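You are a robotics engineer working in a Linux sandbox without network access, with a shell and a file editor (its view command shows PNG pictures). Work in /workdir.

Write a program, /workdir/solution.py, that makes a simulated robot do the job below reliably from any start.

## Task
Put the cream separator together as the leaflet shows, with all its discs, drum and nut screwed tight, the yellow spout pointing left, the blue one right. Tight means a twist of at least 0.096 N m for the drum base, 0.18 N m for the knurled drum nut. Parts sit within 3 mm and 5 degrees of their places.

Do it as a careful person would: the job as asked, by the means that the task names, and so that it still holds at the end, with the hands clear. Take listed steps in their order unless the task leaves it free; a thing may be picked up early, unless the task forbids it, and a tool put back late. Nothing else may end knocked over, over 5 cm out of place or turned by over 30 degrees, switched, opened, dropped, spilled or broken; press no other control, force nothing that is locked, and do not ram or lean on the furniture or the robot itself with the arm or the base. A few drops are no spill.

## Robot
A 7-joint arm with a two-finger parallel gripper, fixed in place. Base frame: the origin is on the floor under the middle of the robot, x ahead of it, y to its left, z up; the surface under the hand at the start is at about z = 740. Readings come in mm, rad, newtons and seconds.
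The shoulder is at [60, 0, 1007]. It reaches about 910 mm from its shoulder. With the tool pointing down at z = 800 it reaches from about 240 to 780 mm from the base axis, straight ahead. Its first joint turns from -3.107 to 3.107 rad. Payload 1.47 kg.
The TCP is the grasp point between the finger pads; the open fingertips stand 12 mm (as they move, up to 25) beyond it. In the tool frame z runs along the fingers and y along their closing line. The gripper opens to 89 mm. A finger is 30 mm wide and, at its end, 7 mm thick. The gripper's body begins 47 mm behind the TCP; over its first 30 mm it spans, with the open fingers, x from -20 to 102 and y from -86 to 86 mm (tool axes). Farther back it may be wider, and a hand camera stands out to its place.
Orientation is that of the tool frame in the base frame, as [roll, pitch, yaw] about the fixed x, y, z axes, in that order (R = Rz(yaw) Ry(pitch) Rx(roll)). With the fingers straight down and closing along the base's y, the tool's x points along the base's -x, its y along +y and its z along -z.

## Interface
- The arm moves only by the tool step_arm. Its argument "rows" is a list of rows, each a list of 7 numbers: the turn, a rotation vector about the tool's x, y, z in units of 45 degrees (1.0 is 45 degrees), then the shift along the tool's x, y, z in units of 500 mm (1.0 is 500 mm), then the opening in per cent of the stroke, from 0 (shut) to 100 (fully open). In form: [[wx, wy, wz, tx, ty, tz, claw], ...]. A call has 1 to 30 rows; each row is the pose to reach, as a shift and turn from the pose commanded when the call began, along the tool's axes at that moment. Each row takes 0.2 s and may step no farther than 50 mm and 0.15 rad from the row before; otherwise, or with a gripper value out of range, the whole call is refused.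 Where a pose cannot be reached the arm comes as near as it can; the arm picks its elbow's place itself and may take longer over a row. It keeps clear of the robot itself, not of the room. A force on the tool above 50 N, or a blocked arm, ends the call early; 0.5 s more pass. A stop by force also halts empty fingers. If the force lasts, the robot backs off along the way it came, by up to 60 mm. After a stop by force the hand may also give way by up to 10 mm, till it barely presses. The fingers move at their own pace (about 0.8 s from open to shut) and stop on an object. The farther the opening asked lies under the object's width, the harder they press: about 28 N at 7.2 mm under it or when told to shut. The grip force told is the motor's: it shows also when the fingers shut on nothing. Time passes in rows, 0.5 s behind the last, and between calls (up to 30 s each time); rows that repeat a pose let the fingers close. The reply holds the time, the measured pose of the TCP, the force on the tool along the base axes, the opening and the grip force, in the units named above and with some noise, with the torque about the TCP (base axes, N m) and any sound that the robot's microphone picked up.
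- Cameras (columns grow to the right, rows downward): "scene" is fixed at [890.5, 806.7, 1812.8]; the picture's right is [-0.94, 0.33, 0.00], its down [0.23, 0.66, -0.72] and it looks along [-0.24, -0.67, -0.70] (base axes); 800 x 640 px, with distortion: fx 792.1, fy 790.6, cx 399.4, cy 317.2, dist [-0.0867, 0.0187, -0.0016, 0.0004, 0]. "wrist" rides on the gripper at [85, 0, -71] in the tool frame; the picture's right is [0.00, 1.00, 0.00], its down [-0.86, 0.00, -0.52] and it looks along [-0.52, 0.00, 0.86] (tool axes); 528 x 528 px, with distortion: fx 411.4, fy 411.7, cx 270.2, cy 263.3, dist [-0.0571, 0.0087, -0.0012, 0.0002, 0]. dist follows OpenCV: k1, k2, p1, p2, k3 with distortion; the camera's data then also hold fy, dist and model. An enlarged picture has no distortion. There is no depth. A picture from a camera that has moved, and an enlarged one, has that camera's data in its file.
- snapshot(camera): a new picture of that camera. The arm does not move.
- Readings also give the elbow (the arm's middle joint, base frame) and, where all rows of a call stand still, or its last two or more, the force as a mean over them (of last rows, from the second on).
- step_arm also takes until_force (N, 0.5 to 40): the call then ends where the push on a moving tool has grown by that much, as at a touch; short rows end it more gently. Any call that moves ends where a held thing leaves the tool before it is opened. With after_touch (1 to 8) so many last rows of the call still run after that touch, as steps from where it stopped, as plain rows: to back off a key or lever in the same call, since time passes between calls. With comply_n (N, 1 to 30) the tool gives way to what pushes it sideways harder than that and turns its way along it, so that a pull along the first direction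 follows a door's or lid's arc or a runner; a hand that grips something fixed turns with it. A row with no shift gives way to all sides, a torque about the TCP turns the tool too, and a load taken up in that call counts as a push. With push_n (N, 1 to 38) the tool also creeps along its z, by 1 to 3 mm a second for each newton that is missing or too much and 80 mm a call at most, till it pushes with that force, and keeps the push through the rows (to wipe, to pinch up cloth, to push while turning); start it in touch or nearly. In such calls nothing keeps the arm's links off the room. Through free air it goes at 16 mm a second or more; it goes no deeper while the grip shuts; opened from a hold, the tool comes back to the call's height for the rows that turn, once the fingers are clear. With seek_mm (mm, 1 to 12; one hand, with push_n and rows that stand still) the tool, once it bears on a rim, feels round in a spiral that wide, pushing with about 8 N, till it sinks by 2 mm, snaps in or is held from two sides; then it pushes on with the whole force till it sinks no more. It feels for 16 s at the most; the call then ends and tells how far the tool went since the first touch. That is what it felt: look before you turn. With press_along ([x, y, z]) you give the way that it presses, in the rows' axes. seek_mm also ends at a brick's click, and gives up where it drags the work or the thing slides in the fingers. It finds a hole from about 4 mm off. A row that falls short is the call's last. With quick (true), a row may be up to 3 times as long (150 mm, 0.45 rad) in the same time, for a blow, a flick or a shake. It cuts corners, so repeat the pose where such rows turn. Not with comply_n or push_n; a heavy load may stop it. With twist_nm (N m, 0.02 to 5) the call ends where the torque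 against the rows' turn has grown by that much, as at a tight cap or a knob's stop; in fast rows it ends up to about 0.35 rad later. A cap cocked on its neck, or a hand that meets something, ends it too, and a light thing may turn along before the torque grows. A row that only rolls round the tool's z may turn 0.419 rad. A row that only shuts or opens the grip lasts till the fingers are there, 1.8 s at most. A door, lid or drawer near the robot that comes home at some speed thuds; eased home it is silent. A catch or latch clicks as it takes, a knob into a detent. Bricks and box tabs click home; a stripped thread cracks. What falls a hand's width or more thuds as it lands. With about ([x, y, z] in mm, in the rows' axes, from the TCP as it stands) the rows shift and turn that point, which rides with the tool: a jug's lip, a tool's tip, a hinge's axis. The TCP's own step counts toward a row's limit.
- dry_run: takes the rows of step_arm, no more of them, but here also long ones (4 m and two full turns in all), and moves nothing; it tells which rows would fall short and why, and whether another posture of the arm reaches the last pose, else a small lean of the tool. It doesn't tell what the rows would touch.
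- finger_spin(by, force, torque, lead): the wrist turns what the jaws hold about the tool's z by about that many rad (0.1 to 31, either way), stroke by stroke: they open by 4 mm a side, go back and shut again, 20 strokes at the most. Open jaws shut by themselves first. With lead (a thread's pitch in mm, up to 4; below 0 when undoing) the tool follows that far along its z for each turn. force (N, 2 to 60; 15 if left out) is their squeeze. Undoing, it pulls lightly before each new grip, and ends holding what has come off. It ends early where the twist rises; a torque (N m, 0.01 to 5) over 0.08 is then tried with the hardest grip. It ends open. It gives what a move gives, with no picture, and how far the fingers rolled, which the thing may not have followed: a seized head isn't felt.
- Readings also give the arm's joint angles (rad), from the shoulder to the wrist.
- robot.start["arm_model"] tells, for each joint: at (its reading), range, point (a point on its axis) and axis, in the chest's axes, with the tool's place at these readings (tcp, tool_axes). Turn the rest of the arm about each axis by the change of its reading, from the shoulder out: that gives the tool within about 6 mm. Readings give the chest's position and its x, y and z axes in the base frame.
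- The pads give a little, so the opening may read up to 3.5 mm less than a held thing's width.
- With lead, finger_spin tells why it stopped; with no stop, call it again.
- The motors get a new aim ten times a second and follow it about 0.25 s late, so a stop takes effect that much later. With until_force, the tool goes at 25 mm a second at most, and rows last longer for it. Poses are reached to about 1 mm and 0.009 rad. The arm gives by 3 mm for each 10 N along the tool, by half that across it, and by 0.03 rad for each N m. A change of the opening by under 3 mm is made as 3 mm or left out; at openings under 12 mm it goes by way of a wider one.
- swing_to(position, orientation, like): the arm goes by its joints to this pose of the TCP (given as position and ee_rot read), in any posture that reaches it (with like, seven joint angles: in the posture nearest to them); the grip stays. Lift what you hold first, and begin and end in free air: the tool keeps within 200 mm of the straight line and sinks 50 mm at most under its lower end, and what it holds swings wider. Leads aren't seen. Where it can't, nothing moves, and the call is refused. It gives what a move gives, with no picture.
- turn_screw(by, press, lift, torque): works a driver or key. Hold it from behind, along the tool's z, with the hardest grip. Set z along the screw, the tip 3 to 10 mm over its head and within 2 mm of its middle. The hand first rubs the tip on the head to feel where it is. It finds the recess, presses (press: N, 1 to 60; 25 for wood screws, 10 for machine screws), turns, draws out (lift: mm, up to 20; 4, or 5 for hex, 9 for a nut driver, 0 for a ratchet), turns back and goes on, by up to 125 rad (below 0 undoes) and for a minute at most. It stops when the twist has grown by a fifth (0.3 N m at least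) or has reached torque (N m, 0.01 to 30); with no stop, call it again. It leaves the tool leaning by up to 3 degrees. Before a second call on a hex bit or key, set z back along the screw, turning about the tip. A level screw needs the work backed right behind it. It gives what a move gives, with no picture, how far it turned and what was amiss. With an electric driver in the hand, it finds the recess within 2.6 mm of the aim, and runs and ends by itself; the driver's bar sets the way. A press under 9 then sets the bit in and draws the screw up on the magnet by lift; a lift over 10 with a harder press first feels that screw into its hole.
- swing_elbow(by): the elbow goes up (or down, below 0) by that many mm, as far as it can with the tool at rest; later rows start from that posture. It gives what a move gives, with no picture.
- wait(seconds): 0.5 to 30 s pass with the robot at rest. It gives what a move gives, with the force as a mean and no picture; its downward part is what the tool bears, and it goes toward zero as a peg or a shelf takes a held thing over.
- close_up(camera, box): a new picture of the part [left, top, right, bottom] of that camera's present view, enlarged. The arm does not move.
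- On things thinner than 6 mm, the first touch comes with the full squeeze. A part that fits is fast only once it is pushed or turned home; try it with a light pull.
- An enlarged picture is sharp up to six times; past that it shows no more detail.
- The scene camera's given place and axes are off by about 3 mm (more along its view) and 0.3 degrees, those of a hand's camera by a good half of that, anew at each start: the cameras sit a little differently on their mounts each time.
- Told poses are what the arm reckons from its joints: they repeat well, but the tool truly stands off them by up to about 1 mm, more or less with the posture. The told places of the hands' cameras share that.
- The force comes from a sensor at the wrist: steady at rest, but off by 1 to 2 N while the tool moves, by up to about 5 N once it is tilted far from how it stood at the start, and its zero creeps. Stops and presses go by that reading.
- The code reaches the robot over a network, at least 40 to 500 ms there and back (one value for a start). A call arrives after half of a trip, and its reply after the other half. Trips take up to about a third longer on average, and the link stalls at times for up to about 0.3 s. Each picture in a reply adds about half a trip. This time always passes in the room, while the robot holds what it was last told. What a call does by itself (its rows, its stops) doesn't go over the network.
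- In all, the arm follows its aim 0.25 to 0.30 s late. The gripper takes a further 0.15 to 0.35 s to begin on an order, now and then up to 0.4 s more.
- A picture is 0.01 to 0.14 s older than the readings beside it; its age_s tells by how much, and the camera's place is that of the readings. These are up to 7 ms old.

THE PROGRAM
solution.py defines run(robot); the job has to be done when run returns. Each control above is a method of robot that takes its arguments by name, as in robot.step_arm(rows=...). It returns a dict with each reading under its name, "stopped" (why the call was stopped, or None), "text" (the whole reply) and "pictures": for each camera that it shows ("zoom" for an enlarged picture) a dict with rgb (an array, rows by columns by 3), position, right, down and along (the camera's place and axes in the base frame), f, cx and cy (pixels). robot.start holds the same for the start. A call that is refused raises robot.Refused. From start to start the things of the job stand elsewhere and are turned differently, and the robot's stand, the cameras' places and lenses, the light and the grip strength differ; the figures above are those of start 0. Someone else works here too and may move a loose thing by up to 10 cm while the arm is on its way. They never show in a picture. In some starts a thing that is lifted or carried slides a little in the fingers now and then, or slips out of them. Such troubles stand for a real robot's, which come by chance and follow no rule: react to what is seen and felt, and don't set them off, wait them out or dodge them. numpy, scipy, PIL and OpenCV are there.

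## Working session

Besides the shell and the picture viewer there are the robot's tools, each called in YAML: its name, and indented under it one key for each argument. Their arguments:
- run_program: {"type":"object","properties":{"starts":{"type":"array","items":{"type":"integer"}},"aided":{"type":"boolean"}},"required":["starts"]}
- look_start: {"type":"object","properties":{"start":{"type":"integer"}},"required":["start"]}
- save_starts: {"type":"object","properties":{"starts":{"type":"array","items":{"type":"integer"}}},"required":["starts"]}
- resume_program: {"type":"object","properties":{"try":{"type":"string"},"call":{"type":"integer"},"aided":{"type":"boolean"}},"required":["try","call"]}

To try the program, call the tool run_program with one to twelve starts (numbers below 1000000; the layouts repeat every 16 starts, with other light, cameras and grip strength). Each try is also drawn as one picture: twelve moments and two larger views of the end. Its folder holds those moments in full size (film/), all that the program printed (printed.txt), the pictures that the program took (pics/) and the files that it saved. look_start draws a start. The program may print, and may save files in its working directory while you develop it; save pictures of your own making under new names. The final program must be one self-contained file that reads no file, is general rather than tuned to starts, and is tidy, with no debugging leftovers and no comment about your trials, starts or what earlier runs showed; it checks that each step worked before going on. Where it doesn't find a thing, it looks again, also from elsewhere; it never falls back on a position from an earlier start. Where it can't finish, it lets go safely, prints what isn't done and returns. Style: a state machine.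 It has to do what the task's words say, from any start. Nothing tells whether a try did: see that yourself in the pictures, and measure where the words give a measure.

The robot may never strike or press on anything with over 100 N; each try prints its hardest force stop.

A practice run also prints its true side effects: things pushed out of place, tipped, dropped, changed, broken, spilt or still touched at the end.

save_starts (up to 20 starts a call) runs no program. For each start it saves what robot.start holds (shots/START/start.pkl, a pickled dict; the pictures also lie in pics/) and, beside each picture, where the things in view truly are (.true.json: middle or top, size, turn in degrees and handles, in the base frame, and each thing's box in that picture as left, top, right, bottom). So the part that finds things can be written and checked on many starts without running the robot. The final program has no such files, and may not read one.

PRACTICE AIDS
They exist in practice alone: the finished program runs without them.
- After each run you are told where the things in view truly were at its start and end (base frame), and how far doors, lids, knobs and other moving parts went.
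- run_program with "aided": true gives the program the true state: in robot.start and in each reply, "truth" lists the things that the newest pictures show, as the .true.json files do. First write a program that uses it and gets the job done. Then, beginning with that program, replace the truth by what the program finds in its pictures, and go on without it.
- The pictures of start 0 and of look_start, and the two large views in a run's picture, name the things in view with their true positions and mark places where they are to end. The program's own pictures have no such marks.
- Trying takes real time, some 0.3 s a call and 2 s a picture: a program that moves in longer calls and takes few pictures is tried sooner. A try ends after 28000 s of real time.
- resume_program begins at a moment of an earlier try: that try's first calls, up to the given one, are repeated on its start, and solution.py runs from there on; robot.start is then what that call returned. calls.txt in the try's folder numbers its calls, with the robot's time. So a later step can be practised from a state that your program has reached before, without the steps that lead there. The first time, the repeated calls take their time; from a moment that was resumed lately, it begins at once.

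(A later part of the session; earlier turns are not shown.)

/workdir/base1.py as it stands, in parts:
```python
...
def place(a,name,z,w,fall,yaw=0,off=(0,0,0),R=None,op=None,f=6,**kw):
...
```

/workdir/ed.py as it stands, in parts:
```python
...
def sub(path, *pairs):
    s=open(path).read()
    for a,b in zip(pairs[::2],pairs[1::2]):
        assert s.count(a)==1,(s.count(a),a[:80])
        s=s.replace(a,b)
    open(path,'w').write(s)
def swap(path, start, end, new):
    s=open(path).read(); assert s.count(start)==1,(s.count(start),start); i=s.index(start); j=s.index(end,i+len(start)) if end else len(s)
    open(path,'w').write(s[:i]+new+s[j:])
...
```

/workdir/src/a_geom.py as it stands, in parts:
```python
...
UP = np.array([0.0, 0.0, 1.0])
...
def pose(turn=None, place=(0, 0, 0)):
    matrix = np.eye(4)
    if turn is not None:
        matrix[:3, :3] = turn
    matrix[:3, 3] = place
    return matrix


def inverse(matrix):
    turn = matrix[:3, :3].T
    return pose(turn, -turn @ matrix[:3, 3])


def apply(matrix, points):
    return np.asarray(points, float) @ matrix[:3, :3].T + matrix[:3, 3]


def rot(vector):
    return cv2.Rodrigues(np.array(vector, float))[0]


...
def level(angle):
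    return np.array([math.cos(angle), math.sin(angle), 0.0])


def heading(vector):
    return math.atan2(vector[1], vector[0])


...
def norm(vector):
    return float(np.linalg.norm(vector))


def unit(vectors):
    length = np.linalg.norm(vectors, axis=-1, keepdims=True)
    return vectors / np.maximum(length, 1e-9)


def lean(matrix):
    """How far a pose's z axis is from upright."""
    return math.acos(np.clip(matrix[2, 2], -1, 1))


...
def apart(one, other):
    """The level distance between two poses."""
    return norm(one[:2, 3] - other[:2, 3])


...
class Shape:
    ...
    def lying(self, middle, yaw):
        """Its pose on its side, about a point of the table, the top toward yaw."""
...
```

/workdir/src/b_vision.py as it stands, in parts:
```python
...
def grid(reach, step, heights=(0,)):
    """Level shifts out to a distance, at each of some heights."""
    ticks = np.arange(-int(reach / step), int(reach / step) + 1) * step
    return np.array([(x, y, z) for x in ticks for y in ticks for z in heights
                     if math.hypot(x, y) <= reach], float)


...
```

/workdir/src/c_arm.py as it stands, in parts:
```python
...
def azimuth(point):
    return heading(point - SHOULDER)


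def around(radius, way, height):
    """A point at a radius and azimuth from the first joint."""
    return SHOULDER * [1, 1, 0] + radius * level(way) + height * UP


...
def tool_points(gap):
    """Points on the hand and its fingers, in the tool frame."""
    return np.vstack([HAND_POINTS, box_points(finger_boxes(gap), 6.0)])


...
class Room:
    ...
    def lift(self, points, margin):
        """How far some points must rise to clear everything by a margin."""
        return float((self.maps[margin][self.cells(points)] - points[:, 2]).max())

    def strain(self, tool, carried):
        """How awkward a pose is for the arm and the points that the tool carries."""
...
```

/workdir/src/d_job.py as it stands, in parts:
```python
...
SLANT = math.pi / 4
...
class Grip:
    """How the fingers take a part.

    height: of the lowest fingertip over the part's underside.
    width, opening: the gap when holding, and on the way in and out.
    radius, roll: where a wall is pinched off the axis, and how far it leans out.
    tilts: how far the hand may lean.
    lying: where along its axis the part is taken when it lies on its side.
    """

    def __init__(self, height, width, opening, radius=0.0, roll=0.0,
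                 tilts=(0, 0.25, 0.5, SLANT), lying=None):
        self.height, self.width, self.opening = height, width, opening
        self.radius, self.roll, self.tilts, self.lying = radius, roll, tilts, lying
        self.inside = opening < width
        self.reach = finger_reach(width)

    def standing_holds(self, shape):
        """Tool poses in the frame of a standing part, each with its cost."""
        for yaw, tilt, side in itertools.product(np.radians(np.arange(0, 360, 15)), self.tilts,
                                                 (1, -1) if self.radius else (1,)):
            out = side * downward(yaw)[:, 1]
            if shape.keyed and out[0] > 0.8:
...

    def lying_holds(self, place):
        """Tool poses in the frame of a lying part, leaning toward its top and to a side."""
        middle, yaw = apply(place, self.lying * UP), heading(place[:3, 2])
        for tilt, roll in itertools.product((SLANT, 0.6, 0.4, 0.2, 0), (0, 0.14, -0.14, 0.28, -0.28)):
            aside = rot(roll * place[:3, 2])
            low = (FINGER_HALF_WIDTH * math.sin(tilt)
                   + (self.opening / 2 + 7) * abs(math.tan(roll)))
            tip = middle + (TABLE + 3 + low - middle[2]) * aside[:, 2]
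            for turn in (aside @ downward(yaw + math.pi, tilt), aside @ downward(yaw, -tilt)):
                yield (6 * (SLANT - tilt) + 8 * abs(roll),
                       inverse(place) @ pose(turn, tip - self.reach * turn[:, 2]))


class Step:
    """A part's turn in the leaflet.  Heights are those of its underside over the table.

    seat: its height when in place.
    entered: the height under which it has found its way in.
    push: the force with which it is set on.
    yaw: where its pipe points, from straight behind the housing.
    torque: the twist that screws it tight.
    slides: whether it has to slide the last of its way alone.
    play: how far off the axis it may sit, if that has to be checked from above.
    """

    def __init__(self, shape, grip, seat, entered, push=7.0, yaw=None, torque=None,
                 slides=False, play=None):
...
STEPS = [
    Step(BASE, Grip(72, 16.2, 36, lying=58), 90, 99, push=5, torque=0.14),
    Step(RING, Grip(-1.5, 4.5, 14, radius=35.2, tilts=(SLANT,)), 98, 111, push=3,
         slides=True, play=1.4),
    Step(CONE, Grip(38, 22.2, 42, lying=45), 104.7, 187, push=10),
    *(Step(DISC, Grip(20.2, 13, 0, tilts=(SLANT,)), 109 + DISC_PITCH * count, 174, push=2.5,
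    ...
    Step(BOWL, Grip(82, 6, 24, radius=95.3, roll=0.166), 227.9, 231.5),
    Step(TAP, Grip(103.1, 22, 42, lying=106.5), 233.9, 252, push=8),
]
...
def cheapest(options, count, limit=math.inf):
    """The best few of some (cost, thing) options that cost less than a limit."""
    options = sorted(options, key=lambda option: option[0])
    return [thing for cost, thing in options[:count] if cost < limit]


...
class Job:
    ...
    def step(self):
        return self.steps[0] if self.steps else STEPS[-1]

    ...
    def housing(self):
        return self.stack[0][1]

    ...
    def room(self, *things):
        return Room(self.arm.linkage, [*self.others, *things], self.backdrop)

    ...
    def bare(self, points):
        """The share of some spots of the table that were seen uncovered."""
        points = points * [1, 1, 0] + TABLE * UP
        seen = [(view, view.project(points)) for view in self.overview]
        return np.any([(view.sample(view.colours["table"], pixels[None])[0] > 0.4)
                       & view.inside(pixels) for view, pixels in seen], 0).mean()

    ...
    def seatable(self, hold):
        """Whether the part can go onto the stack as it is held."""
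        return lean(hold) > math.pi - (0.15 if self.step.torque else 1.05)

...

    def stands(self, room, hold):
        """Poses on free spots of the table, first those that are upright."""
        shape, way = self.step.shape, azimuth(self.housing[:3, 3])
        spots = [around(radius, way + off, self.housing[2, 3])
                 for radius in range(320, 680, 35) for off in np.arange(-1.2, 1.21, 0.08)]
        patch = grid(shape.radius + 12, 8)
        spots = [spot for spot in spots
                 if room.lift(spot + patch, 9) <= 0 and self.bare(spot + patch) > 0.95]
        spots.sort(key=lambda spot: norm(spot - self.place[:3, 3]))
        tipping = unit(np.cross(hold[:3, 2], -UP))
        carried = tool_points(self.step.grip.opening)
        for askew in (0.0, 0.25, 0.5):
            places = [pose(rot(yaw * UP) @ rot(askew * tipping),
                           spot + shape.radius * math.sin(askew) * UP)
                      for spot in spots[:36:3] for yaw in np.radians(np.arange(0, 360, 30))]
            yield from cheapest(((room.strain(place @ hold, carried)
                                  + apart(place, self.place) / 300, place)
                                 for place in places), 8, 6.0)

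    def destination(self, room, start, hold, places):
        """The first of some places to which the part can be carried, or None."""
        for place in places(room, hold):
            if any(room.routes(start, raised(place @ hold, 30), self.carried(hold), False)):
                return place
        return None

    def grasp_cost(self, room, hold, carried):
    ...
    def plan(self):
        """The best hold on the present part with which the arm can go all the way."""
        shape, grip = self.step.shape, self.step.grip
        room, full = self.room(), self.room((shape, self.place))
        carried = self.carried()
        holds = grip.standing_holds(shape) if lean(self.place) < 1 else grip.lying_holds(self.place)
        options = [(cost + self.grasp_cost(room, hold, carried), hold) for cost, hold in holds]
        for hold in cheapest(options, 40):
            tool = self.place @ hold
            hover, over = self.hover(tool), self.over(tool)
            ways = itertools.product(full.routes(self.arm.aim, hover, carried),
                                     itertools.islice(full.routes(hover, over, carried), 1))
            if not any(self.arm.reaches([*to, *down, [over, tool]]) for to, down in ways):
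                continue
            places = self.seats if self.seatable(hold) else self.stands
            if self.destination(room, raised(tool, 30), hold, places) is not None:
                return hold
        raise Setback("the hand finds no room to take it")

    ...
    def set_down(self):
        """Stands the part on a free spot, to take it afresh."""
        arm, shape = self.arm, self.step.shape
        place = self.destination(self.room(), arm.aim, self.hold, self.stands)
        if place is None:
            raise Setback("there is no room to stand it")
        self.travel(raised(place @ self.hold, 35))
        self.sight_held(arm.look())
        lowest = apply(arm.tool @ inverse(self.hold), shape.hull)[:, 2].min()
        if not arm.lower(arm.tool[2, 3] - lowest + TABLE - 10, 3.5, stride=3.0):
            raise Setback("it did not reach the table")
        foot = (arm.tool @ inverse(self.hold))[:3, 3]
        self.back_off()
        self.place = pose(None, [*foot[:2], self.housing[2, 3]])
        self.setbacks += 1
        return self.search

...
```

```bash
cd /workdir && cat src/c_arm.py; cat t19.py t17.py t25.py dev.py
```

```text
# ---------------------------------------------------------------- the arm

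SHOULDER = np.array([60.0, 0.0, 1007.0])
TABLE = 740.0
BALL = unit(box_points([((-1, -1, -1), (1, 1, 0))], 0.4))


class Setback(Exception):
    """A step did not work and has to be tried again."""


def tool_pose(readings):
    return pose(Rotation.from_euler("xyz", readings["ee_rot"]).as_matrix(), readings["position"])


def azimuth(point):
    return heading(point - SHOULDER)


def around(radius, way, height):
    """A point at a radius and azimuth from the first joint."""
    return SHOULDER * [1, 1, 0] + radius * level(way) + height * UP


def bearing(tool):
    """A tool pose as radius, azimuth, height, swivel from that azimuth, and tilt vector."""
    way, yaw = azimuth(tool[:3, 3]), heading(tool[:3, 1]) + math.pi / 2
    return np.r_[norm(tool[:2, 3] - SHOULDER[:2]), way, tool[2, 3], wrap(yaw - way),
                 rotvec(downward(yaw).T @ tool[:3, :3])]


def from_bearing(values):
    return pose(downward(values[1] + values[3]) @ rot(values[4:]), around(*values[:3]))


def headroom(tool):
    """How far the tool can rise before the arm is stretched out."""
    lifts = np.arange(-300, 600, 5.0)
    behind = tool[:3, 3] - 247 * tool[:3, 2] - SHOULDER + lifts[:, None] * UP
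    along = behind @ tool[:3, 2]
    across = np.linalg.norm(np.cross(behind, tool[:3, 2]), axis=1)
    return lifts[np.hypot(along, across - 76) < 638].max(initial=lifts[0])


def paced(leg, stride):
    """Poses along a leg, a row apart, that start and stop gently."""
    steps = [inverse(one) @ other for one, other in zip(leg, leg[1:])]
    effort = np.cumsum([0] + [max(norm(step[:3, 3]) / stride, norm(rotvec(step[:3, :3])) / 0.13,
                                  1e-6) for step in steps])
    if effort[-1] < 0.15:
        return [leg[-1]]
    counts = np.arange(1, int(effort[-1]) + 4)
    speeds = np.minimum(3, np.minimum(counts, counts[::-1]))
    marks = np.interp(np.cumsum(speeds) / speeds.sum() * effort[-1], effort, range(len(leg)))
    indices = np.minimum(marks.astype(int), len(steps) - 1)
    return [between(leg[index], leg[index + 1], mark - index)
            for index, mark in zip(indices, marks)]


class Linkage:
    """The arm's joints: what they reach, and where the links then are."""

    def __init__(self, start):
        model = start["arm_model"]
        self.angles = np.array(model["at"])
        self.low, self.high = np.array(model["range"]).T
        self.points = np.array(model["point"]) + start["chest position"]
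        self.axes = unit(np.array(model["axis"]))
        self.tool = tool_pose(start)

    def forward(self, joints):
        """The tool's pose, and a point and the direction of each joint's axis."""
        frame, points, axes = pose(), [], []
        for point, axis, angle in zip(self.points, self.axes, joints - self.angles):
            points.append(apply(frame, point))
            axes.append(frame[:3, :3] @ axis)
            turn = rot(axis * angle)
            frame = frame @ pose(turn, point - turn @ point)
        return frame @ self.tool, np.array(points), np.array(axes)

    def solve(self, tool, joints=None):
        """Joint angles for a pose with the elbow up, and whether they reach it."""
        if joints is None:
            _, way, _, swivel = bearing(tool)[:4]
            joints = np.array([way, 0.2, 0, 1.6, 0, 1.3, -swivel])
        ease = np.array([1, 1, 0.2, 1, 1, 1, 1])
        for _ in range(25):
            reached, points, axes = self.forward(joints)
            error = np.r_[(tool[:3, 3] - reached[:3, 3]) / 300,
                          rotvec(tool[:3, :3] @ reached[:3, :3].T)]
            if norm(error) < 0.004:
                return joints, True
            rates = np.vstack([np.cross(axes, reached[:3, 3] - points).T / 300, axes.T]) * ease
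            step = rates.T @ np.linalg.solve(rates @ rates.T + 1e-3 * np.eye(6), error) * ease
            joints = np.clip(joints + step * min(1, 0.4 / np.abs(step).max()), self.low, self.high)
        return joints, False

    def links(self, joints):
        """Points on the underside of the wrist and forearm."""
        tool, points, _ = self.forward(joints)
        elbow, wrist = points[3], points[5]
        balls = [(apply(tool, [0, 0, -250]), 50), (wrist, 68),
                 *((middle, 55) for middle in np.linspace(wrist, elbow, 6)[1:4])]
        return np.vstack([middle + radius * BALL for middle, radius in balls])


class Arm:
    """Moves the tool through poses, works the fingers and takes pictures.

    tool: the measured pose, which scatters about the commanded one.
    goal: the pose last asked for, or where the tool was stopped.
    aim: the best guess at the commanded pose, from which the rows count.
    """

    def __init__(self, robot):
        self.robot = robot
        self.linkage = Linkage(robot.start)
        self.read(robot.start)
        self.opening = self.gap
        self.mount = inverse(self.tool) @ camera_pose(robot.start["pictures"]["wrist"])
        self.correction = pose()

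    def read(self, reply, goal=None):
        """Takes in the readings; returns why the call was stopped, if it was."""
        self.tool = tool_pose(reply)
        self.joints = np.array(reply["joint angles"])
        self.gap = reply["finger_gap"]
        if goal is None or reply["stopped"] or differ(goal, self.tool, 2.0, 0.02):
            self.goal, self.aim, self.readings = self.tool, self.tool, 1
        else:
            self.readings = min(self.readings + 1, 6)
            self.goal, self.aim = goal, between(goal, self.tool, 1 / self.readings)
        return reply["stopped"] or ""

    def look(self):
        reply = self.robot.wait(seconds=0.5)
        self.tool, self.gap = tool_pose(reply), reply["finger_gap"]
        picture = self.robot.snapshot(camera="wrist")["pictures"]["wrist"]
        return View(picture, self.tool, self.mount, self.correction, self.gap)

    def rows(self, poses):
        rows, turn = [], np.zeros(3)
        for target in poses:
            step = inverse(self.aim) @ target
            least = rotvec(step[:3, :3])
            turn = min((least, least - 2 * math.pi * unit(least)),
                       key=lambda option: norm(option - turn))
            rows.append([*turn / (math.pi / 4), *step[:3, 3] / 500,
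                         min(100, 100 * self.opening / STROKE)])
        return np.array(rows).tolist()

    def step(self, poses, **options):
        """One call through some poses; tells whether it ended at a touch."""
        reply = self.robot.step_arm(rows=self.rows(poses), **options)
        stopped = self.read(reply, None if "comply_n" in options else poses[-1])
        touched = "until_force" in options and "force" in stopped
        if stopped and not touched:
            raise Setback(stopped)
        return touched

    def reaches(self, legs):
        """Whether the arm can follow some legs from where it is."""
        poses = [target for leg in legs for target in leg[1:]]
        ends = np.cumsum([len(leg) - 1 for leg in legs]) - 1
        picks = np.union1d(np.linspace(0, ends[-1], 30 - len(ends)).astype(int), ends)
        try:
            reply = self.robot.dry_run(rows=self.rows([poses[pick] for pick in picks]))
        except self.robot.Refused:
            return False
        return not reply.get("would fall short")

    def follow(self, legs, stride=42.0):
        """Runs along legs, each a list of poses, and comes to rest."""
        poses = [target for leg in legs for target in paced(leg, stride)]
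        poses += poses[-1:]
        while poses:
            count = 1
            while count < min(30, len(poses)) and not differ(self.aim, poses[count], math.inf, 2.4):
                count += 1
            self.step(poses[:count])
            if differ(self.tool, poses[count - 1], 20.0, 0.1):
                raise Setback("the arm fell short of its aim")
            poses = poses[count:]
            if poses:
                poses[:1] = paced([self.aim, poses[0]], stride)

    def move(self, target, stride=42.0):
        self.follow([[self.aim, target]], stride)

    def settle(self, target):
        """Goes to a pose nearby, as closely as the arm can."""
        for _ in range(2):
            self.move(target, 20.0)
            if not differ(self.tool, target, 0.9, 0.009):
                return

    def rise(self, height, stride=20.0):
        """Goes straight up, as far as the arm reaches."""
        self.move(raised(self.goal, np.clip(headroom(self.goal), 0, height)), stride)

    def lower(self, height, force, stride=5.0, **options):
        """Lowers the tool to a height, unless it touches first; tells whether it did."""
        drop = self.goal[2, 3] - height
        count = int(np.clip(drop / stride + 1, 1, 30))
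        return self.step([raised(self.goal, -drop * (row + 1) / count) for row in range(count)],
                         until_force=force, **options)

    def grip(self, opening):
        self.opening = opening
        self.step([self.aim] * 3)

    def spin(self, **options):
        """Turns what is between the fingers; tells whether the twist was reached."""
        stopped = self.read(self.robot.finger_spin(**options))
        self.opening = self.gap
        return "torque asked" in stopped

    def swing(self, tool):
        """Goes to a pose in free air by the joints, elbow up; tells whether it could."""
        try:
            self.read(self.robot.swing_to(
                position=tool[:3, 3].tolist(), like=self.linkage.solve(tool)[0].tolist(),
                orientation=Rotation.from_matrix(tool[:3, :3]).as_euler("xyz").tolist()))
        except self.robot.Refused:
            return False
        return True

    @property
    def wound_up(self):
        return abs(self.joints[2]) > 1.1 or abs(self.joints[4]) > 2.2 or self.joints[5] < 0.1


# ---------------------------------------------------------------- keeping clear

def tool_points(gap):
    """Points on the hand and its fingers, in the tool frame."""
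    return np.vstack([HAND_POINTS, box_points(finger_boxes(gap), 6.0)])


def arch(heights):
    """The lowest line over some heights that sags nowhere."""
    heights = np.array(heights)
    for _ in range(len(heights) ** 2):
        heights[1:-1] = np.maximum(heights[1:-1], (heights[:-2] + heights[2:]) / 2)
    return heights


class Room:
    """What stands on the table, as maps of heights grown by several margins."""

    CELL, HALF = 2.5, 1100.0
    CROWDING = {26: 0.0, 16: 0.5, 9: 1.5, 4: 4.0, 1: 9.0}

    def __init__(self, linkage, things, backdrop=None):
        """backdrop: a pose beyond which, along its x, the leaflet and the wall may rise."""
        self.linkage = linkage
        ticks = np.arange(-self.HALF, self.HALF, self.CELL, dtype=np.float32)
        heights = np.zeros((len(ticks), len(ticks)), np.float32)
        if backdrop is not None:
            heights += np.maximum(0, 1.5 * np.add.outer(
                *((ticks - backdrop[k, 3]) * backdrop[k, 0] for k in (0, 1))))
        for shape, place in things:
            points = apply(place, shape.cloud)
            np.maximum.at(heights, self.cells(points), points[:, 2] - TABLE)
        self.maps = {}
        for margin in self.CROWDING:
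            size = 2 * round(margin / self.CELL) + 1
            grown = cv2.dilate(heights, cv2.getStructuringElement(cv2.MORPH_ELLIPSE, (size, size)))
            self.maps[margin] = np.where(grown > 0, TABLE + grown + 0.7 * margin, -np.inf)

    def cells(self, points):
        inside = np.clip(points[:, :2] + self.HALF, 0, 2 * self.HALF - self.CELL)
        return tuple((inside / self.CELL).round().astype(int).T)

    def lift(self, points, margin):
        """How far some points must rise to clear everything by a margin."""
        return float((self.maps[margin][self.cells(points)] - points[:, 2]).max())

    def strain(self, tool, carried):
        """How awkward a pose is for the arm and the points that the tool carries."""
        swivel = abs(bearing(tool)[3])
        if headroom(tool) < 30 or swivel > 2.75:
            return math.inf
        joints, reached = self.linkage.solve(tool)
        links = self.linkage.links(joints)
        lowest = min(links[:, 2].min(), apply(tool, HAND_POINTS)[:, 2].min())
        if not reached or joints[5] < 0.3 or lowest < TABLE + 12:
            return math.inf
        points = np.vstack([apply(tool, carried), links])
        crowding = min((cost for margin, cost in self.CROWDING.items()
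                        if self.lift(points, margin) <= 0), default=math.inf)
        elbow, twist, bend, roll = joints[3:]
        return (crowding + 0.2 * (abs(twist) + abs(roll) + swivel) + 6 * max(0, abs(roll) - 2.5)
                + 5 * max(0, 0.55 - bend) + 5 * max(0, elbow - 2.6) + 3 * max(0, 1.0 - elbow))

    def routes(self, start, goal, carried, may_tilt=True):
        """Ways to a goal, each as legs that go up, over everything and down."""
        first, last = bearing(start), bearing(goal)
        drawn_in = [np.r_[min(end[0], 540), end[1:]] for end in (first, last)]
        upright = [np.r_[end[:4], 0.2 * end[4:]] for end in drawn_in]
        for stops in ([], drawn_in, upright) if may_tilt else ([], drawn_in):
            track, gone = [first], [0.0]
            for one, other in zip([first, *stops], [*stops, last]):
                change = np.abs(other - one)
                length = max(math.hypot(change[0], change[1] * max(one[0], other[0])),
                             200 * (change[3] + norm(change[4:])))
                count = int(length / 25) + 2
                track += list(np.linspace(one, other, count)[1:])
                gone += list(np.linspace(0, length, count)[1:] + gone[-1])
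            gone = np.array(gone)
            floors = TABLE + np.minimum(145, 1.5 * np.minimum(gone, gone[-1] - gone))
            poses = self.overhead([from_bearing(values) for values in track], floors, carried)
            if poses:
                yield [[start, poses[0]], poses, [poses[-1], goal]]

    def overhead(self, poses, floors, carried):
        """The poses raised till they clear things and floors, as far as the arm reaches.
        None if that is not far enough, or if the wrist would pass through its dead centre."""
        joints, wanted, needed = None, [], []
        for tool, floor in zip(poses, floors):
            joints = self.linkage.solve(tool, joints)[0]
            points = np.vstack([apply(tool, carried), self.linkage.links(joints)])
            lowest = points[:, 2].min()
            wanted.append(max(0, self.lift(points, 26), floor - lowest))
            needed.append(max(self.lift(points, 9), TABLE - lowest))
        heights = np.array([tool[2, 3] for tool in poses])
        lifts = np.minimum(arch(heights + wanted) - heights, [headroom(tool) for tool in poses])
        if (lifts < needed).any():
            return None
        poses, joints, bends = [raised(tool, lift) for tool, lift in zip(poses, lifts)], None, []
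        for tool in poses:
            joints = self.linkage.solve(tool, joints)[0]
            bends.append(joints[5])
        return poses if min(bends) >= min(0.35, bends[0] - 0.1, bends[-1] - 0.1) else None
# python3 t19.py RUN N : why does the plan fail
exec(open('t17.py').read())
run=sys.argv[1]; L=load(run); n=min(L,key=lambda k:abs(k-int(sys.argv[2]))); j,v=job_at(run,n)
if not any(s is j.step.shape for s,_ in j.loose): j.loose.append((j.step.shape,j.place))
j.arm.joints=np.ones(7); j.choose(); j.arm.opening=j.step.grip.opening
shape,grip=j.step.shape,j.step.grip; room,full=j.room(),j.room((shape,j.place)); carried=j.carried()
print([(s.name,p[:2,3].round()) for s,p in j.others if apart(p,j.place)<220], j.place[:3,3], j.place[:3,2])
for cost,hold in grip.lying_holds(j.place):
    tool=j.place@hold; c=j.grasp_cost(room,hold,carried); q,ok=j.arm.linkage.solve(tool); links=j.arm.linkage.links(q)
    P=apply(tool,carried); bad=P[room.maps[1][room.cells(P)]>P[:,2]]
    o=[np.round(bearing(tool)[[0,3,4,5]],1),round(cost+c,1),ok,'q5 %.1f'%q[5],'links %.0f hand %.0f'%(room.lift(links,1),room.lift(P,1)),apply(inverse(tool),bad[:1]).round()]
    if c<99:
        hover,over=j.hover(tool),j.over(tool)
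        o+=[any(full.routes(j.arm.aim,hover,carried)),any(full.routes(hover,over,carried))]
        S=list(j.stands(room,hold)); o+=[len(S),sum(any(room.routes(raised(tool,30),raised(s@hold,30),j.carried(hold),False)) for s in S)]
    if c<99 or os.environ.get('ALL'): print(*o)
v=max(j.overview,key=lambda v:-norm(v.project(j.place[:3,3])-264)); cv2.imwrite('v/a.png',draw(v,[(shape,j.place)]+j.others,(),1.5))
exec(open('dv.py').read())
class Fake:
    class Refused(Exception): pass
    def __init__(s,n): s.start=pickle.load(open(f'shots/{n}/start.pkl','rb'))
    def dry_run(s,rows): return {}
def job_at(run,n):
    L=load(run); l=L[n]; j=Job(Fake(int(run.split('start')[1])%16)); j.stack=things_of(l,'stack'); j.loose=things_of(l,'loose'); j.steps=STEPS[l['step']:]
    j.place,j.hold,j.held=l['place'],l['hold'],l['held']; j.overview=[view_of(dict(x,corr=l['corr'])) for x in list(L.values())[:6]]
    j.arm.mount=l['mount']; v=view_of(l); j.arm.tool=j.arm.aim=j.arm.goal=v.tool; j.arm.joints=l['q']; j.arm.gap=l['gap']; j.take_stock([]); return j,v
# true spout yaws against the program's, picture by picture
exec(open('dv.py').read())
for run in sys.argv[1:]:
    L=pickle.load(open(glob.glob(f'runs/{run}*')[0]+'/log.pkl','rb')); o=[]
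    for l in L:
        if l['step'] in (13,14,15,18) and l['state'] not in('search',):
            T={t['name'][:4]:t for t in l['truth'] if 'spout' in t['name']}
            if l['step']<15:
                t=T.get('milk' if l['step']==13 else 'crea'); p=l['tool']@inverse(l['hold']) if l['held'] else l['place']
                if t and l['state']!='take': o.append('%s:%s %d(%+.1f)%s'%(t['name'][0],l['state'][:3],t['yaw'],math.degrees(wrap(math.radians(t['yaw'])-heading(p[:3,0]))),' b%d'%T['milk']['yaw'] if l['step']==14 and l['state']=='check' else ''))
            elif l['state']=='check': o.append('end '+' '.join('%d'%t['yaw'] for t in T.values()))
    print(run[-2:],'H %.1f'%math.degrees(heading(L[-1]['stack'][0][1][:3,0])),' | '.join(o))


# ---- DEV SPY
import pickle, time, functools
np.set_printoptions(precision=1, suppress=True, linewidth=200)
_out = open('out.txt', 'w'); _log = []; _S = dict(clock=0, n=0, truth=None, job=None)
_TN = {'rubber ring':'rubber ring','disc cone':'disc cone','steel disc':'separator disc','brass disc':'brass disc','drum cover':'drum cover','blue spout':'milk spout','yellow spout':'cream spout','float chamber':'float chamber','float':'float','bowl':'separator bowl','milk tap':'milk tap','drum base':'drum base','drum nut':'knurled drum nut'}
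def say(*a): print('%5.0f' % _S['clock'], *a, file=_out, flush=True)
class _Spy:
    def __init__(s, r): s.r = r; s.start = r.start; s.Refused = r.Refused
    def __getattr__(s, name):
        f = getattr(s.r, name)
        def g(**kw):
            _S['n'] += 1
            r = f(**kw)
            _S['clock'] = r.get('clock', _S['clock'])
            if name == 'snapshot':
                _S['truth'] = r.get('truth'); _S['pic'] = r['pictures'].get('wrist')
            if name == 'dry_run' and r.get('would fall short'): say('   dry', r['would fall short'][:110])
            if name == 'finger_spin': say('   spin', r['position'], r.get('fingers rolled'), r['stopped'], r['finger_gap'])
            if name == 'swing_to': say('   swing', r['joint angles'])
            if 'sound' in r.get('text', ''): say('   SOUND', [l for l in r['text'].split('\n') if 'sound' in l])
            if name == 'step_arm' and any('out of reach' in k for k in r): say('   OUT OF REACH', r['joint angles'])
            if 'contact_force' in r: _S['F'] = np.array(r['contact_force'])
            return r
        return g
def _wrap(cls, name, after):
    f = getattr(cls, name)
    @functools.wraps(f)
    def g(self, *a, **k):
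        r = f(self, *a, **k); after(self, r, a, k); return r
    setattr(cls, name, g)
def _looked(arm, view, a, k):
    j = _S['job']; view.number = _S['n']
    _log.append(dict(n=_S['n'], pic={x: y for x, y in _S['pic'].items() if x != 'rgb'}, gap=arm.gap, tool=arm.tool, mount=arm.mount, corr=arm.correction, state=_S.get('state'), step=len(STEPS) - len(j.steps), place=j.place, hold=j.hold, held=j.held, truth=_S['truth'], q=arm.joints,
                     stack=[(s.name, p) for s, p in j.stack], loose=[(s.name, p) for s, p in j.loose]))
    pickle.dump(_log, open('log.pkl', 'wb'))
_wrap(Arm, 'look', _looked)
def _lowered(arm, touched, a, k):
    j = _S['job']
    z = (arm.tool @ inverse(j.hold))[2, 3] - j.housing[2, 3] if j.hold is not None else arm.tool[2, 3]
    say('   lower', 'TOUCH' if touched else 'free', 'z %.1f' % z, 'F', _S['F'])
_wrap(Arm, 'lower', _lowered)
_res = open('res.txt', 'w')
def _stepped(arm, r, a, k):
    m = a[0][-1]; print(_S['n'], len(a[0]), list(k), np.round(arm.tool[:3, 3] - m[:3, 3], 2).tolist(), np.round(1000 * rotvec(arm.tool[:3, :3] @ m[:3, :3].T)).tolist(), file=_res, flush=True)
_wrap(Arm, 'step', _stepped)
_wrap(Arm, 'grip', lambda arm, r, a, k: say('   grip', a, arm.gap))
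_wrap(Job, 'stack_shift', lambda j, r, a, k: say('   stack shift', r))
def _planned(j, hold, a, k):
    b = bearing(j.place @ hold); say('   plan r %.0f swivel %.2f tilt %.2f' % (b[0], b[3], b[5]))
_wrap(Job, 'plan', _planned)
_wrap(Job, 'take_stock', lambda j, r, a, k: say('   stock', len(j.loose), 'of', len(j.steps)))
_refine = refine
def refine(views, shape, place, loose, others=()):
    fit = _refine(views, shape, place, loose, others)
    if _S.get('state') in ('search', 'survey') or (_S.get('state') == 'calibrate' and shape is not HOUSING): return fit
    j = _S['job']; t = ''
    ref = place
    if _S['state'] == 'check': ref = j.seat()
    elif j.held and shape is j.step.shape: ref = views[0].tool @ inverse(j.hold)
    elif shape is j.step.shape and j.place is not None: ref = j.place
    T = [x for x in _S['truth'] or [] if x['name'] == _TN.get(shape.name)]
    if T and not shape.keyed:
        c = apply(fit.place, shape.top / 2 * UP); x = min(T, key=lambda x: norm(np.array(x['centre']) - c)); t = 'true %s tilt %s' % (np.array(x['centre']) - c, x['tilt'])
    say('   fit #%d %s%s s%.2f v%.2f d%s lean %.1f rot %.1f' % (views[0].number, shape.name.split()[-1], '*' * (len(views) - 1), fit.support, fit.shown, fit.place[:3, 3] - ref[:3, 3], math.degrees(lean(fit.place)), math.degrees(norm(rotvec(fit.place[:3, :3] @ ref[:3, :3].T)))), t)
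    return fit
_calibrate = calibrate
def calibrate(fits, h):
    c, p = _calibrate(fits, h); say('   calib rim %.1f' % h, c[:3, 3], rotvec(c[:3, :3]) * 1000, 'housing', p[:3, 3], 'yaw %.1f' % math.degrees(heading(p[:3, 0]))); return c, p
def _state(name):
    f = getattr(Job, name)
    @functools.wraps(f)
    def g(self):
        _S['state'] = name
        if name == 'choose' and len(STEPS) - len(self.steps) >= STOP_AT: return None
        say(name.upper(), self.step.shape.name, '#%d' % _S['n'], 'q', self.arm.joints if name in ('choose', 'recover') else '')
        try: return f(self)
        except Exception as e:
            say('!!', type(e).__name__, e); raise
    setattr(Job, name, g)
for _n in STATES.split(): _state(_n)
def run(robot):
    j = _S['job'] = Job(_Spy(robot)); j.run(); say('END')
```

```bash
cd /workdir && ALL=1 python3 t19.py 024_start8 70 2>&1 | head -60; cat dv.py; ls runs | tail -20
```

```text
[('housing', array([548.,  90.])), ('disc cone', array([370., 250.])), ('steel disc', array([452., 420.])), ('steel disc', array([454., 323.])), ('steel disc', array([370., 357.])), ('steel disc', array([582., 338.]))] [533.96 221.22 777.95] [-0.53 -0.79 -0.32]
[461.8   0.6  -0.    0.8] inf True q5 0.5 links -94 hand 101 [[-26.  21. -47.]]
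[461.8  -2.5  -0.   -0.8] inf True q5 0.5 links -94 hand 101 [[-26. -21. -87.]]
[460.1   0.6  -0.1   0.8] inf True q5 0.5 links -85 hand 100 [[-26.  36. -60.]]
[460.1  -2.6   0.1  -0.8] inf True q5 0.5 links -85 hand 100 [[-26. -36. -74.]]
[463.5   0.7   0.1   0.8] inf True q5 0.6 links -121 hand 101 [[-26.  21. -73.]]
[463.5  -2.5  -0.1  -0.8] inf True q5 0.6 links -121 hand 101 [[-26.  -7. -74.]]
[458.1   0.5  -0.3   0.8] inf False q5 0.5 links -85 hand 93 [[-26.  36. -47.]]
[458.1  -2.6   0.3  -0.8] inf True q5 0.5 links -85 hand 93 [[-26. -50. -60.]]
[466.    0.7   0.3   0.8] inf True q5 0.8 links -128 hand 100 [[-26.   7. -60.]]
[466.   -2.4  -0.3  -0.8] inf True q5 0.8 links -128 hand 100 [[-26. -50. -47.]]
[464.8   0.6  -0.    0.6] inf True q5 0.3 links -137 hand 107 [[-26.  21. -60.]]
[464.8  -2.5  -0.   -0.6] inf True q5 0.3 links -137 hand 107 [[-26. -21. -73.]]
[463.2   0.6  -0.1   0.6] inf True q5 0.2 links -120 hand 100 [[-26.  36. -60.]]
[463.2  -2.6   0.1  -0.6] inf True q5 0.2 links -120 hand 100 [[-26. -36. -60.]]
[466.5   0.7   0.1   0.6] inf True q5 0.5 links -141 hand 100 [[ -26.   21. -100.]]
[466.5  -2.5  -0.1  -0.6] inf True q5 0.5 links -141 hand 100 [[-26.  -7. -73.]]
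[461.2   0.5  -0.3   0.6] inf True q5 -0.6 links -57 hand 86 [[-26.  50. -60.]]
[461.2  -2.6   0.3  -0.6] inf True q5 -0.6 links -59 hand 86 [[-26. -50. -47.]]
[468.9   0.7   0.3   0.6] inf True q5 0.7 links -96 hand 100 [[ -26.    7. -100.]]
[468.9  -2.4  -0.3  -0.6] inf True q5 0.7 links -96 hand 100 [[-26. -50. -47.]]
[468.5   0.6  -0.    0.4] inf True q5 0.2 links -123 hand 103 [[-26.  21. -87.]]
[468.5  -2.5  -0.   -0.4] inf True q5 0.2 links -123 hand 103 [[-26. -36. -60.]]
[467.    0.6  -0.1   0.4] inf True q5 0.0 links -226 hand 101 [[-26.  36. -87.]]
[467.   -2.6   0.1  -0.4] inf True q5 0.0 links -226 hand 101 [[-13. -36. -47.]]
[470.    0.7   0.1   0.4] inf True q5 0.4 links -105 hand 100 [[-26.   7. -87.]]
[470.   -2.5  -0.1  -0.4] inf True q5 0.4 links -105 hand 100 [[-26. -21. -60.]]
[465.2   0.5  -0.3   0.4] inf True q5 -0.2 links -128 hand 94 [[-26.  50. -74.]]
[465.2  -2.6   0.3  -0.4] inf True q5 -0.2 links -128 hand 94 [[-26. -50. -47.]]
[472.3   0.7   0.3   0.4] inf True q5 0.7 links -103 hand 100 [[-26.  -7. -87.]]
[472.3  -2.4  -0.3  -0.4] inf True q5 0.7 links -103 hand 100 [[-26. -50. -47.]]
[472.5   0.6  -0.    0.2] inf True q5 0.3 links -119 hand 103 [[-26.  21. -87.]]
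[472.5  -2.5  -0.   -0.2] inf True q5 0.3 links -119 hand 103 [[-26. -50. -74.]]
[471.3   0.6  -0.1   0.2] inf True q5 0.2 links -174 hand 101 [[-26.  36. -74.]]
[471.3  -2.6   0.1  -0.2] inf True q5 0.2 links -173 hand 101 [[-13. -50. -47.]]
[473.8   0.7   0.1   0.2] inf True q5 0.5 links -118 hand 101 [[-26.   7. -74.]]
[473.8  -2.5  -0.1  -0.2] inf True q5 0.5 links -118 hand 101 [[-26. -50. -60.]]
[469.7   0.5  -0.3   0.2] inf True q5 0.1 links -148 hand 94 [[ -0.  50. -60.]]
[469.7  -2.6   0.3  -0.2] inf False q5 0.1 links -146 hand 94 [[  0. -50. -60.]]
[475.8   0.7   0.3   0.2] inf True q5 0.7 links -107 hand 101 [[-26.  -7. -74.]]
[475.8  -2.4  -0.3  -0.2] inf True q5 0.7 links -107 hand 101 [[-26. -50. -47.]]
[476.8   0.6   0.    0. ] inf True q5 0.6 links -128 hand 101 [[-26.  21. -74.]]
[476.8  -2.5  -0.   -0. ] inf True q5 0.6 links -128 hand 101 [[-13. -50. -74.]]
[475.8   0.6  -0.1   0. ] inf True q5 0.5 links -223 hand 101 [[-26.  36. -74.]]
[475.8  -2.6   0.1  -0. ] inf True q5 0.5 links -223 hand 101 [[  0. -50. -74.]]
[477.7   0.6   0.1   0. ] inf True q5 0.7 links -118 hand 102 [[-26.   7. -74.]]
[477.7  -2.5  -0.1  -0. ] inf True q5 0.7 links -118 hand 102 [[-13. -50. -87.]]
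[474.5   0.5  -0.3   0. ] inf True q5 0.5 links -239 hand 94 [[-26.  50. -60.]]
[474.5  -2.6   0.3  -0. ] inf False q5 0.4 links -239 hand 94 [[ 13. -50. -60.]]
[479.4   0.7   0.3   0. ] inf True q5 0.9 links -113 hand 102 [[-26.   7. -47.]]
[479.4  -2.4  -0.3  -0. ] inf True q5 0.9 links -113 hand 102 [[-13. -50. -87.]]
import pickle,glob,os,sys,time
for f in sorted(glob.glob('/workdir/src/[a-z]_*.py')): exec(compile(open(f).read(),f,'exec'))
np.set_printoptions(precision=2,suppress=True,linewidth=170)
MOUNT=pose(np.c_[[0,1,0],[-0.856,0,-0.517],[-0.517,0,0.856]],[85,0,-70.5])
def mount_of(l): return inverse(pose(l['R'],l['p']))@camera_pose(l['pic'])
def draw(view,things,others=(),scale=1,base=None):
    im=view.image[:,:,::-1].astype('u1') if base is None else base
    im=cv2.resize(im,None,fx=scale,fy=scale,interpolation=cv2.INTER_CUBIC)
    for sh,pl in things:
        _,px,n,_=view.outline(sh,pl,others)
        if len(px)==0: continue
        o,s=view.edge_offsets(px,n,2.0)
        for p,a,b in zip(px,o,s):
            cv2.circle(im,tuple((((p+.5)*scale-.5)*8).astype(int)),8,(0,255,0) if b*ramp(abs(a),1.8,.9)>.4 else (255,0,255),-1,cv2.LINE_AA,3)
    return im
def tile(ims,cols,path='v/a.png'):
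    h=max(i.shape[0] for i in ims); w=max(i.shape[1] for i in ims); out=np.zeros((h*((len(ims)+cols-1)//cols),w*cols,3),'u1')
    for k,i in enumerate(ims): out[k//cols*h:k//cols*h+i.shape[0],k%cols*w:k%cols*w+i.shape[1]]=i
    cv2.imwrite(path,out)
NAMES={'rubber ring':RING,'disc cone':CONE,'separator disc':DISC,'brass disc':BRASS,'drum cover':COVER,'milk spout':BLUE,'cream spout':YELLOW,'float chamber':CHAMBER,'float':FLOAT,'separator bowl':BOWL,'milk tap':TAP,'drum base':BASE,'knurled drum nut':NUT}
def true_xy(t):
    c=np.array(t['centre'][:2],float)
    if 'spout' in t['name']: c-=40*level(np.radians(t['yaw']))[:2]
    return c
import json
from PIL import Image
SH={s.name:s for s in [HOUSING,*NAMES.values()]}
def load(run):
    d=glob.glob(f'/workdir/runs/{run}*')[0]; L=pickle.load(open(d+'/log.pkl','rb')); out={}
    F=sorted(glob.glob(d+'/pics/*_wrist.png'),key=lambda f:int(os.path.basename(f).split('_')[0]))
    for l,f in zip(L,F[len(F)-len(L):] if len(F)!=len(L)+1 else F[1:]): l['file']=f; out[l['n']]=l
    return out
def view_of(l):
    f=l['file']
    return View(dict(l['pic'],rgb=np.array(Image.open(f).convert('RGB'))),l.get('tool',camera_pose(l['pic'])@inverse(l['mount'])),l['mount'],l['corr'],l['gap'])
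def things_of(l,key): return [(SH[n],p) for n,p in l[key]]
def part_of(l,v):
    st=STEPS[min(l['step'],18)]
    if l['state']=='check': return st.shape,l['stack'][0][1]@pose(rot((st.yaw or 0)*UP),st.seat*UP)
    return st.shape,(v.tool@inverse(l['hold']) if l['held'] else l['place'])
021_start0
021_start1
021_start3
021_start5
022_start0
022_start1
022_start3
022_start4
023_start0
023_start1
023_start3
023_start4
024_start10
024_start11
024_start2
024_start3
024_start6
024_start7
024_start8
024_start9
```

View /workdir/v/a.png

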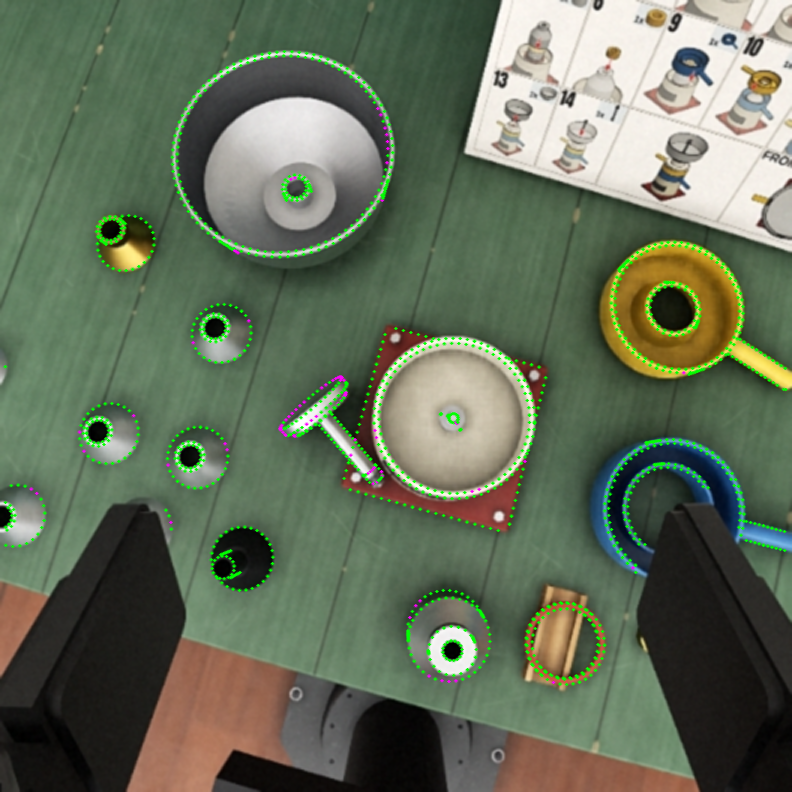

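```bash
cd /workdir && cat ed.py && python3 - <<'EOF'
from ed import *
sub(J,'''    lying: where along its axis the part is taken when it lies on its side.
    """

    def __init__(self, height, width, opening, radius=0.0, roll=0.0,
                 tilts=(0, 0.25, 0.5, SLANT), lying=None):
        self.height, self.width, self.opening = height, width, opening
        self.radius, self.roll, self.tilts, self.lying = radius, roll, tilts, lying
''','''    stem: where along its axis the part is taken when it lies on its side.
    plate: where along its axis it has a plate by which to move it if the stem is hemmed in.
    """

    def __init__(self, height, width, opening, radius=0.0, roll=0.0,
                 tilts=(0, 0.25, 0.5, SLANT), stem=None, plate=None):
        self.height, self.width, self.opening = height, width, opening
        self.radius, self.roll, self.tilts = radius, roll, tilts
        self.stem, self.plate = stem, plate
''',
'''    def lying_holds(self, place):
        """Tool poses in the frame of a lying part, leaning toward its top and to a side."""
        middle, yaw = apply(place, self.lying * UP), heading(place[:3, 2])
        for tilt, roll in itertools.product((SLANT, 0.6, 0.4, 0.2, 0), (0, 0.14, -0.14, 0.28, -0.28)):
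''','''    def stem_holds(self, place):
        """Tool poses in the frame of a lying part, leaning toward its top and to a side."""
        middle, yaw = apply(place, self.stem * UP), heading(place[:3, 2])
        for tilt, roll in itertools.product((SLANT, 0.6, 0.4, 0.2, 0),
                                            (0, 0.14, -0.14, 0.28, -0.28)):
''',
'''                       inverse(place) @ pose(turn, tip - self.reach * turn[:, 2]))

''','''                       inverse(place) @ pose(turn, tip - self.reach * turn[:, 2]))

    def plate_holds(self, place):
        """Tool poses in the frame of a lying part that pinch the upper edge of its plate."""
        for roll, radius, side in itertools.product((0, 0.3, -0.3, 0.6, -0.6), (17, 23), (1, -1)):
            out = level(heading(place[2, :2]) + roll)
            turn = np.c_[np.cross(side * UP, -out), side * UP, -out]
            yield (6 + radius / 20 + abs(roll),
                   pose(turn, (radius + self.reach) * out + self.plate * UP))

    def holds(self, shape, place):
        if lean(place) < 1:
            return self.standing_holds(shape)
        return [*self.stem_holds(place), *(self.plate_holds(place) if self.plate else ())]

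''',
'Grip(72, 16.2, 36, lying=58)','Grip(72, 16.2, 36, stem=58, plate=7.2)',
'lying=45','stem=45','lying=106.5','stem=106.5',
'''        holds = grip.standing_holds(shape) if lean(self.place) < 1 else grip.lying_holds(self.place)
        options = [(cost + self.grasp_cost(room, hold, carried), hold) for cost, hold in holds]
''','''        options = [(cost + self.grasp_cost(room, hold, carried), hold)
                   for cost, hold in grip.holds(shape, self.place)]
''',
'''            places = self.seats if self.seatable(hold) else self.stands
''','''            places = self.seats if self.seatable(hold) else self.rests
''',
'self.hold, self.stands)','self.hold, self.rests)')
swap(J,'    def stands(self, room, hold):','    def destination(','''    def free_spots(self, room):
        """Spots of the table with room for the present part, the nearest first."""
        way, patch = azimuth(self.housing[:3, 3]), grid(self.step.shape.radius + 12, 8)
        spots = [around(radius, way + off, self.housing[2, 3])
                 for radius in range(320, 680, 35) for off in np.arange(-1.2, 1.21, 0.08)]
        spots = [spot for spot in spots
                 if room.lift(spot + patch, 9) <= 0 and self.bare(spot + patch) > 0.95]
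        return sorted(spots, key=lambda spot: norm(spot - self.place[:3, 3]))[:36:3]

    def rests(self, room, hold):
        """Poses in which to leave the part on the table: as upright as the hold allows,
        or lying with its stem free if it is held by the plate."""
        shape, grip = self.step.shape, self.step.grip
        carried = np.vstack([tool_points(grip.opening), self.carried(hold)])
        spots = list(itertools.product(self.free_spots(room), np.radians(np.arange(0, 360, 30))))

        def cost(place):
            return room.strain(place @ hold, carried) + apart(place, self.place) / 300

        def next_cost(place):
            return min(room.strain(place @ other, self.carried())
                       for _, other in itertools.islice(grip.stem_holds(place), 2))

        if abs(hold[2, 1]) > 0.9:
            places = [shape.lying(spot, yaw) for spot, yaw in spots]
            yield from cheapest(((cost(place) + next_cost(place), place) for place in places), 8)
            return
        tipping = unit(np.cross(hold[:3, 2], -UP))
        for askew in (0.0, 0.25, 0.5):
            places = [pose(rot(yaw * UP) @ rot(askew * tipping),
                           spot + shape.radius * math.sin(askew) * UP) for spot, yaw in spots]
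            yield from cheapest(((cost(place), place) for place in places), 8, 6.0)

''')
EOF
sed -i 's/grip.lying_holds(j.place)/grip.holds(shape,j.place)/; s/j.stands(/j.rests(/' t19.py; time python3 t19.py 024_start8 70
```

```text
import sys
def sub(path, *pairs):
    s=open(path).read()
    for a,b in zip(pairs[::2],pairs[1::2]):
        assert s.count(a)==1,(s.count(a),a[:80])
        s=s.replace(a,b)
    open(path,'w').write(s)
def swap(path, start, end, new):
    s=open(path).read(); assert s.count(start)==1,(s.count(start),start); i=s.index(start); j=s.index(end,i+len(start)) if end else len(s)
    open(path,'w').write(s[:i]+new+s[j:])
G,V,A,J='src/a_geom.py','src/b_vision.py','src/c_arm.py','src/d_job.py'
[('housing', array([548.,  90.])), ('disc cone', array([370., 250.])), ('steel disc', array([452., 420.])), ('steel disc', array([454., 323.])), ('steel disc', array([370., 357.])), ('steel disc', array([582., 338.]))] [533.96 221.22 777.95] [-0.53 -0.79 -0.32]
[495.3  -1.1   0.3   0.6] 20.4 True q5 0.4 links -153 hand -62 [] True True 2 0
[495.3   2.1  -0.3  -0.6] 19.5 True q5 0.4 links -153 hand -83 [] True True 1 1
[492.2  -1.1   0.3   0.6] 20.6 True q5 0.4 links -157 hand -73 [] True True 2 0
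[492.2   2.1  -0.3  -0.6] 19.8 True q5 0.4 links -157 hand -86 [] True True 1 1
real	0m3.273s
user	0m3.337s
sys	0m0.092s
```

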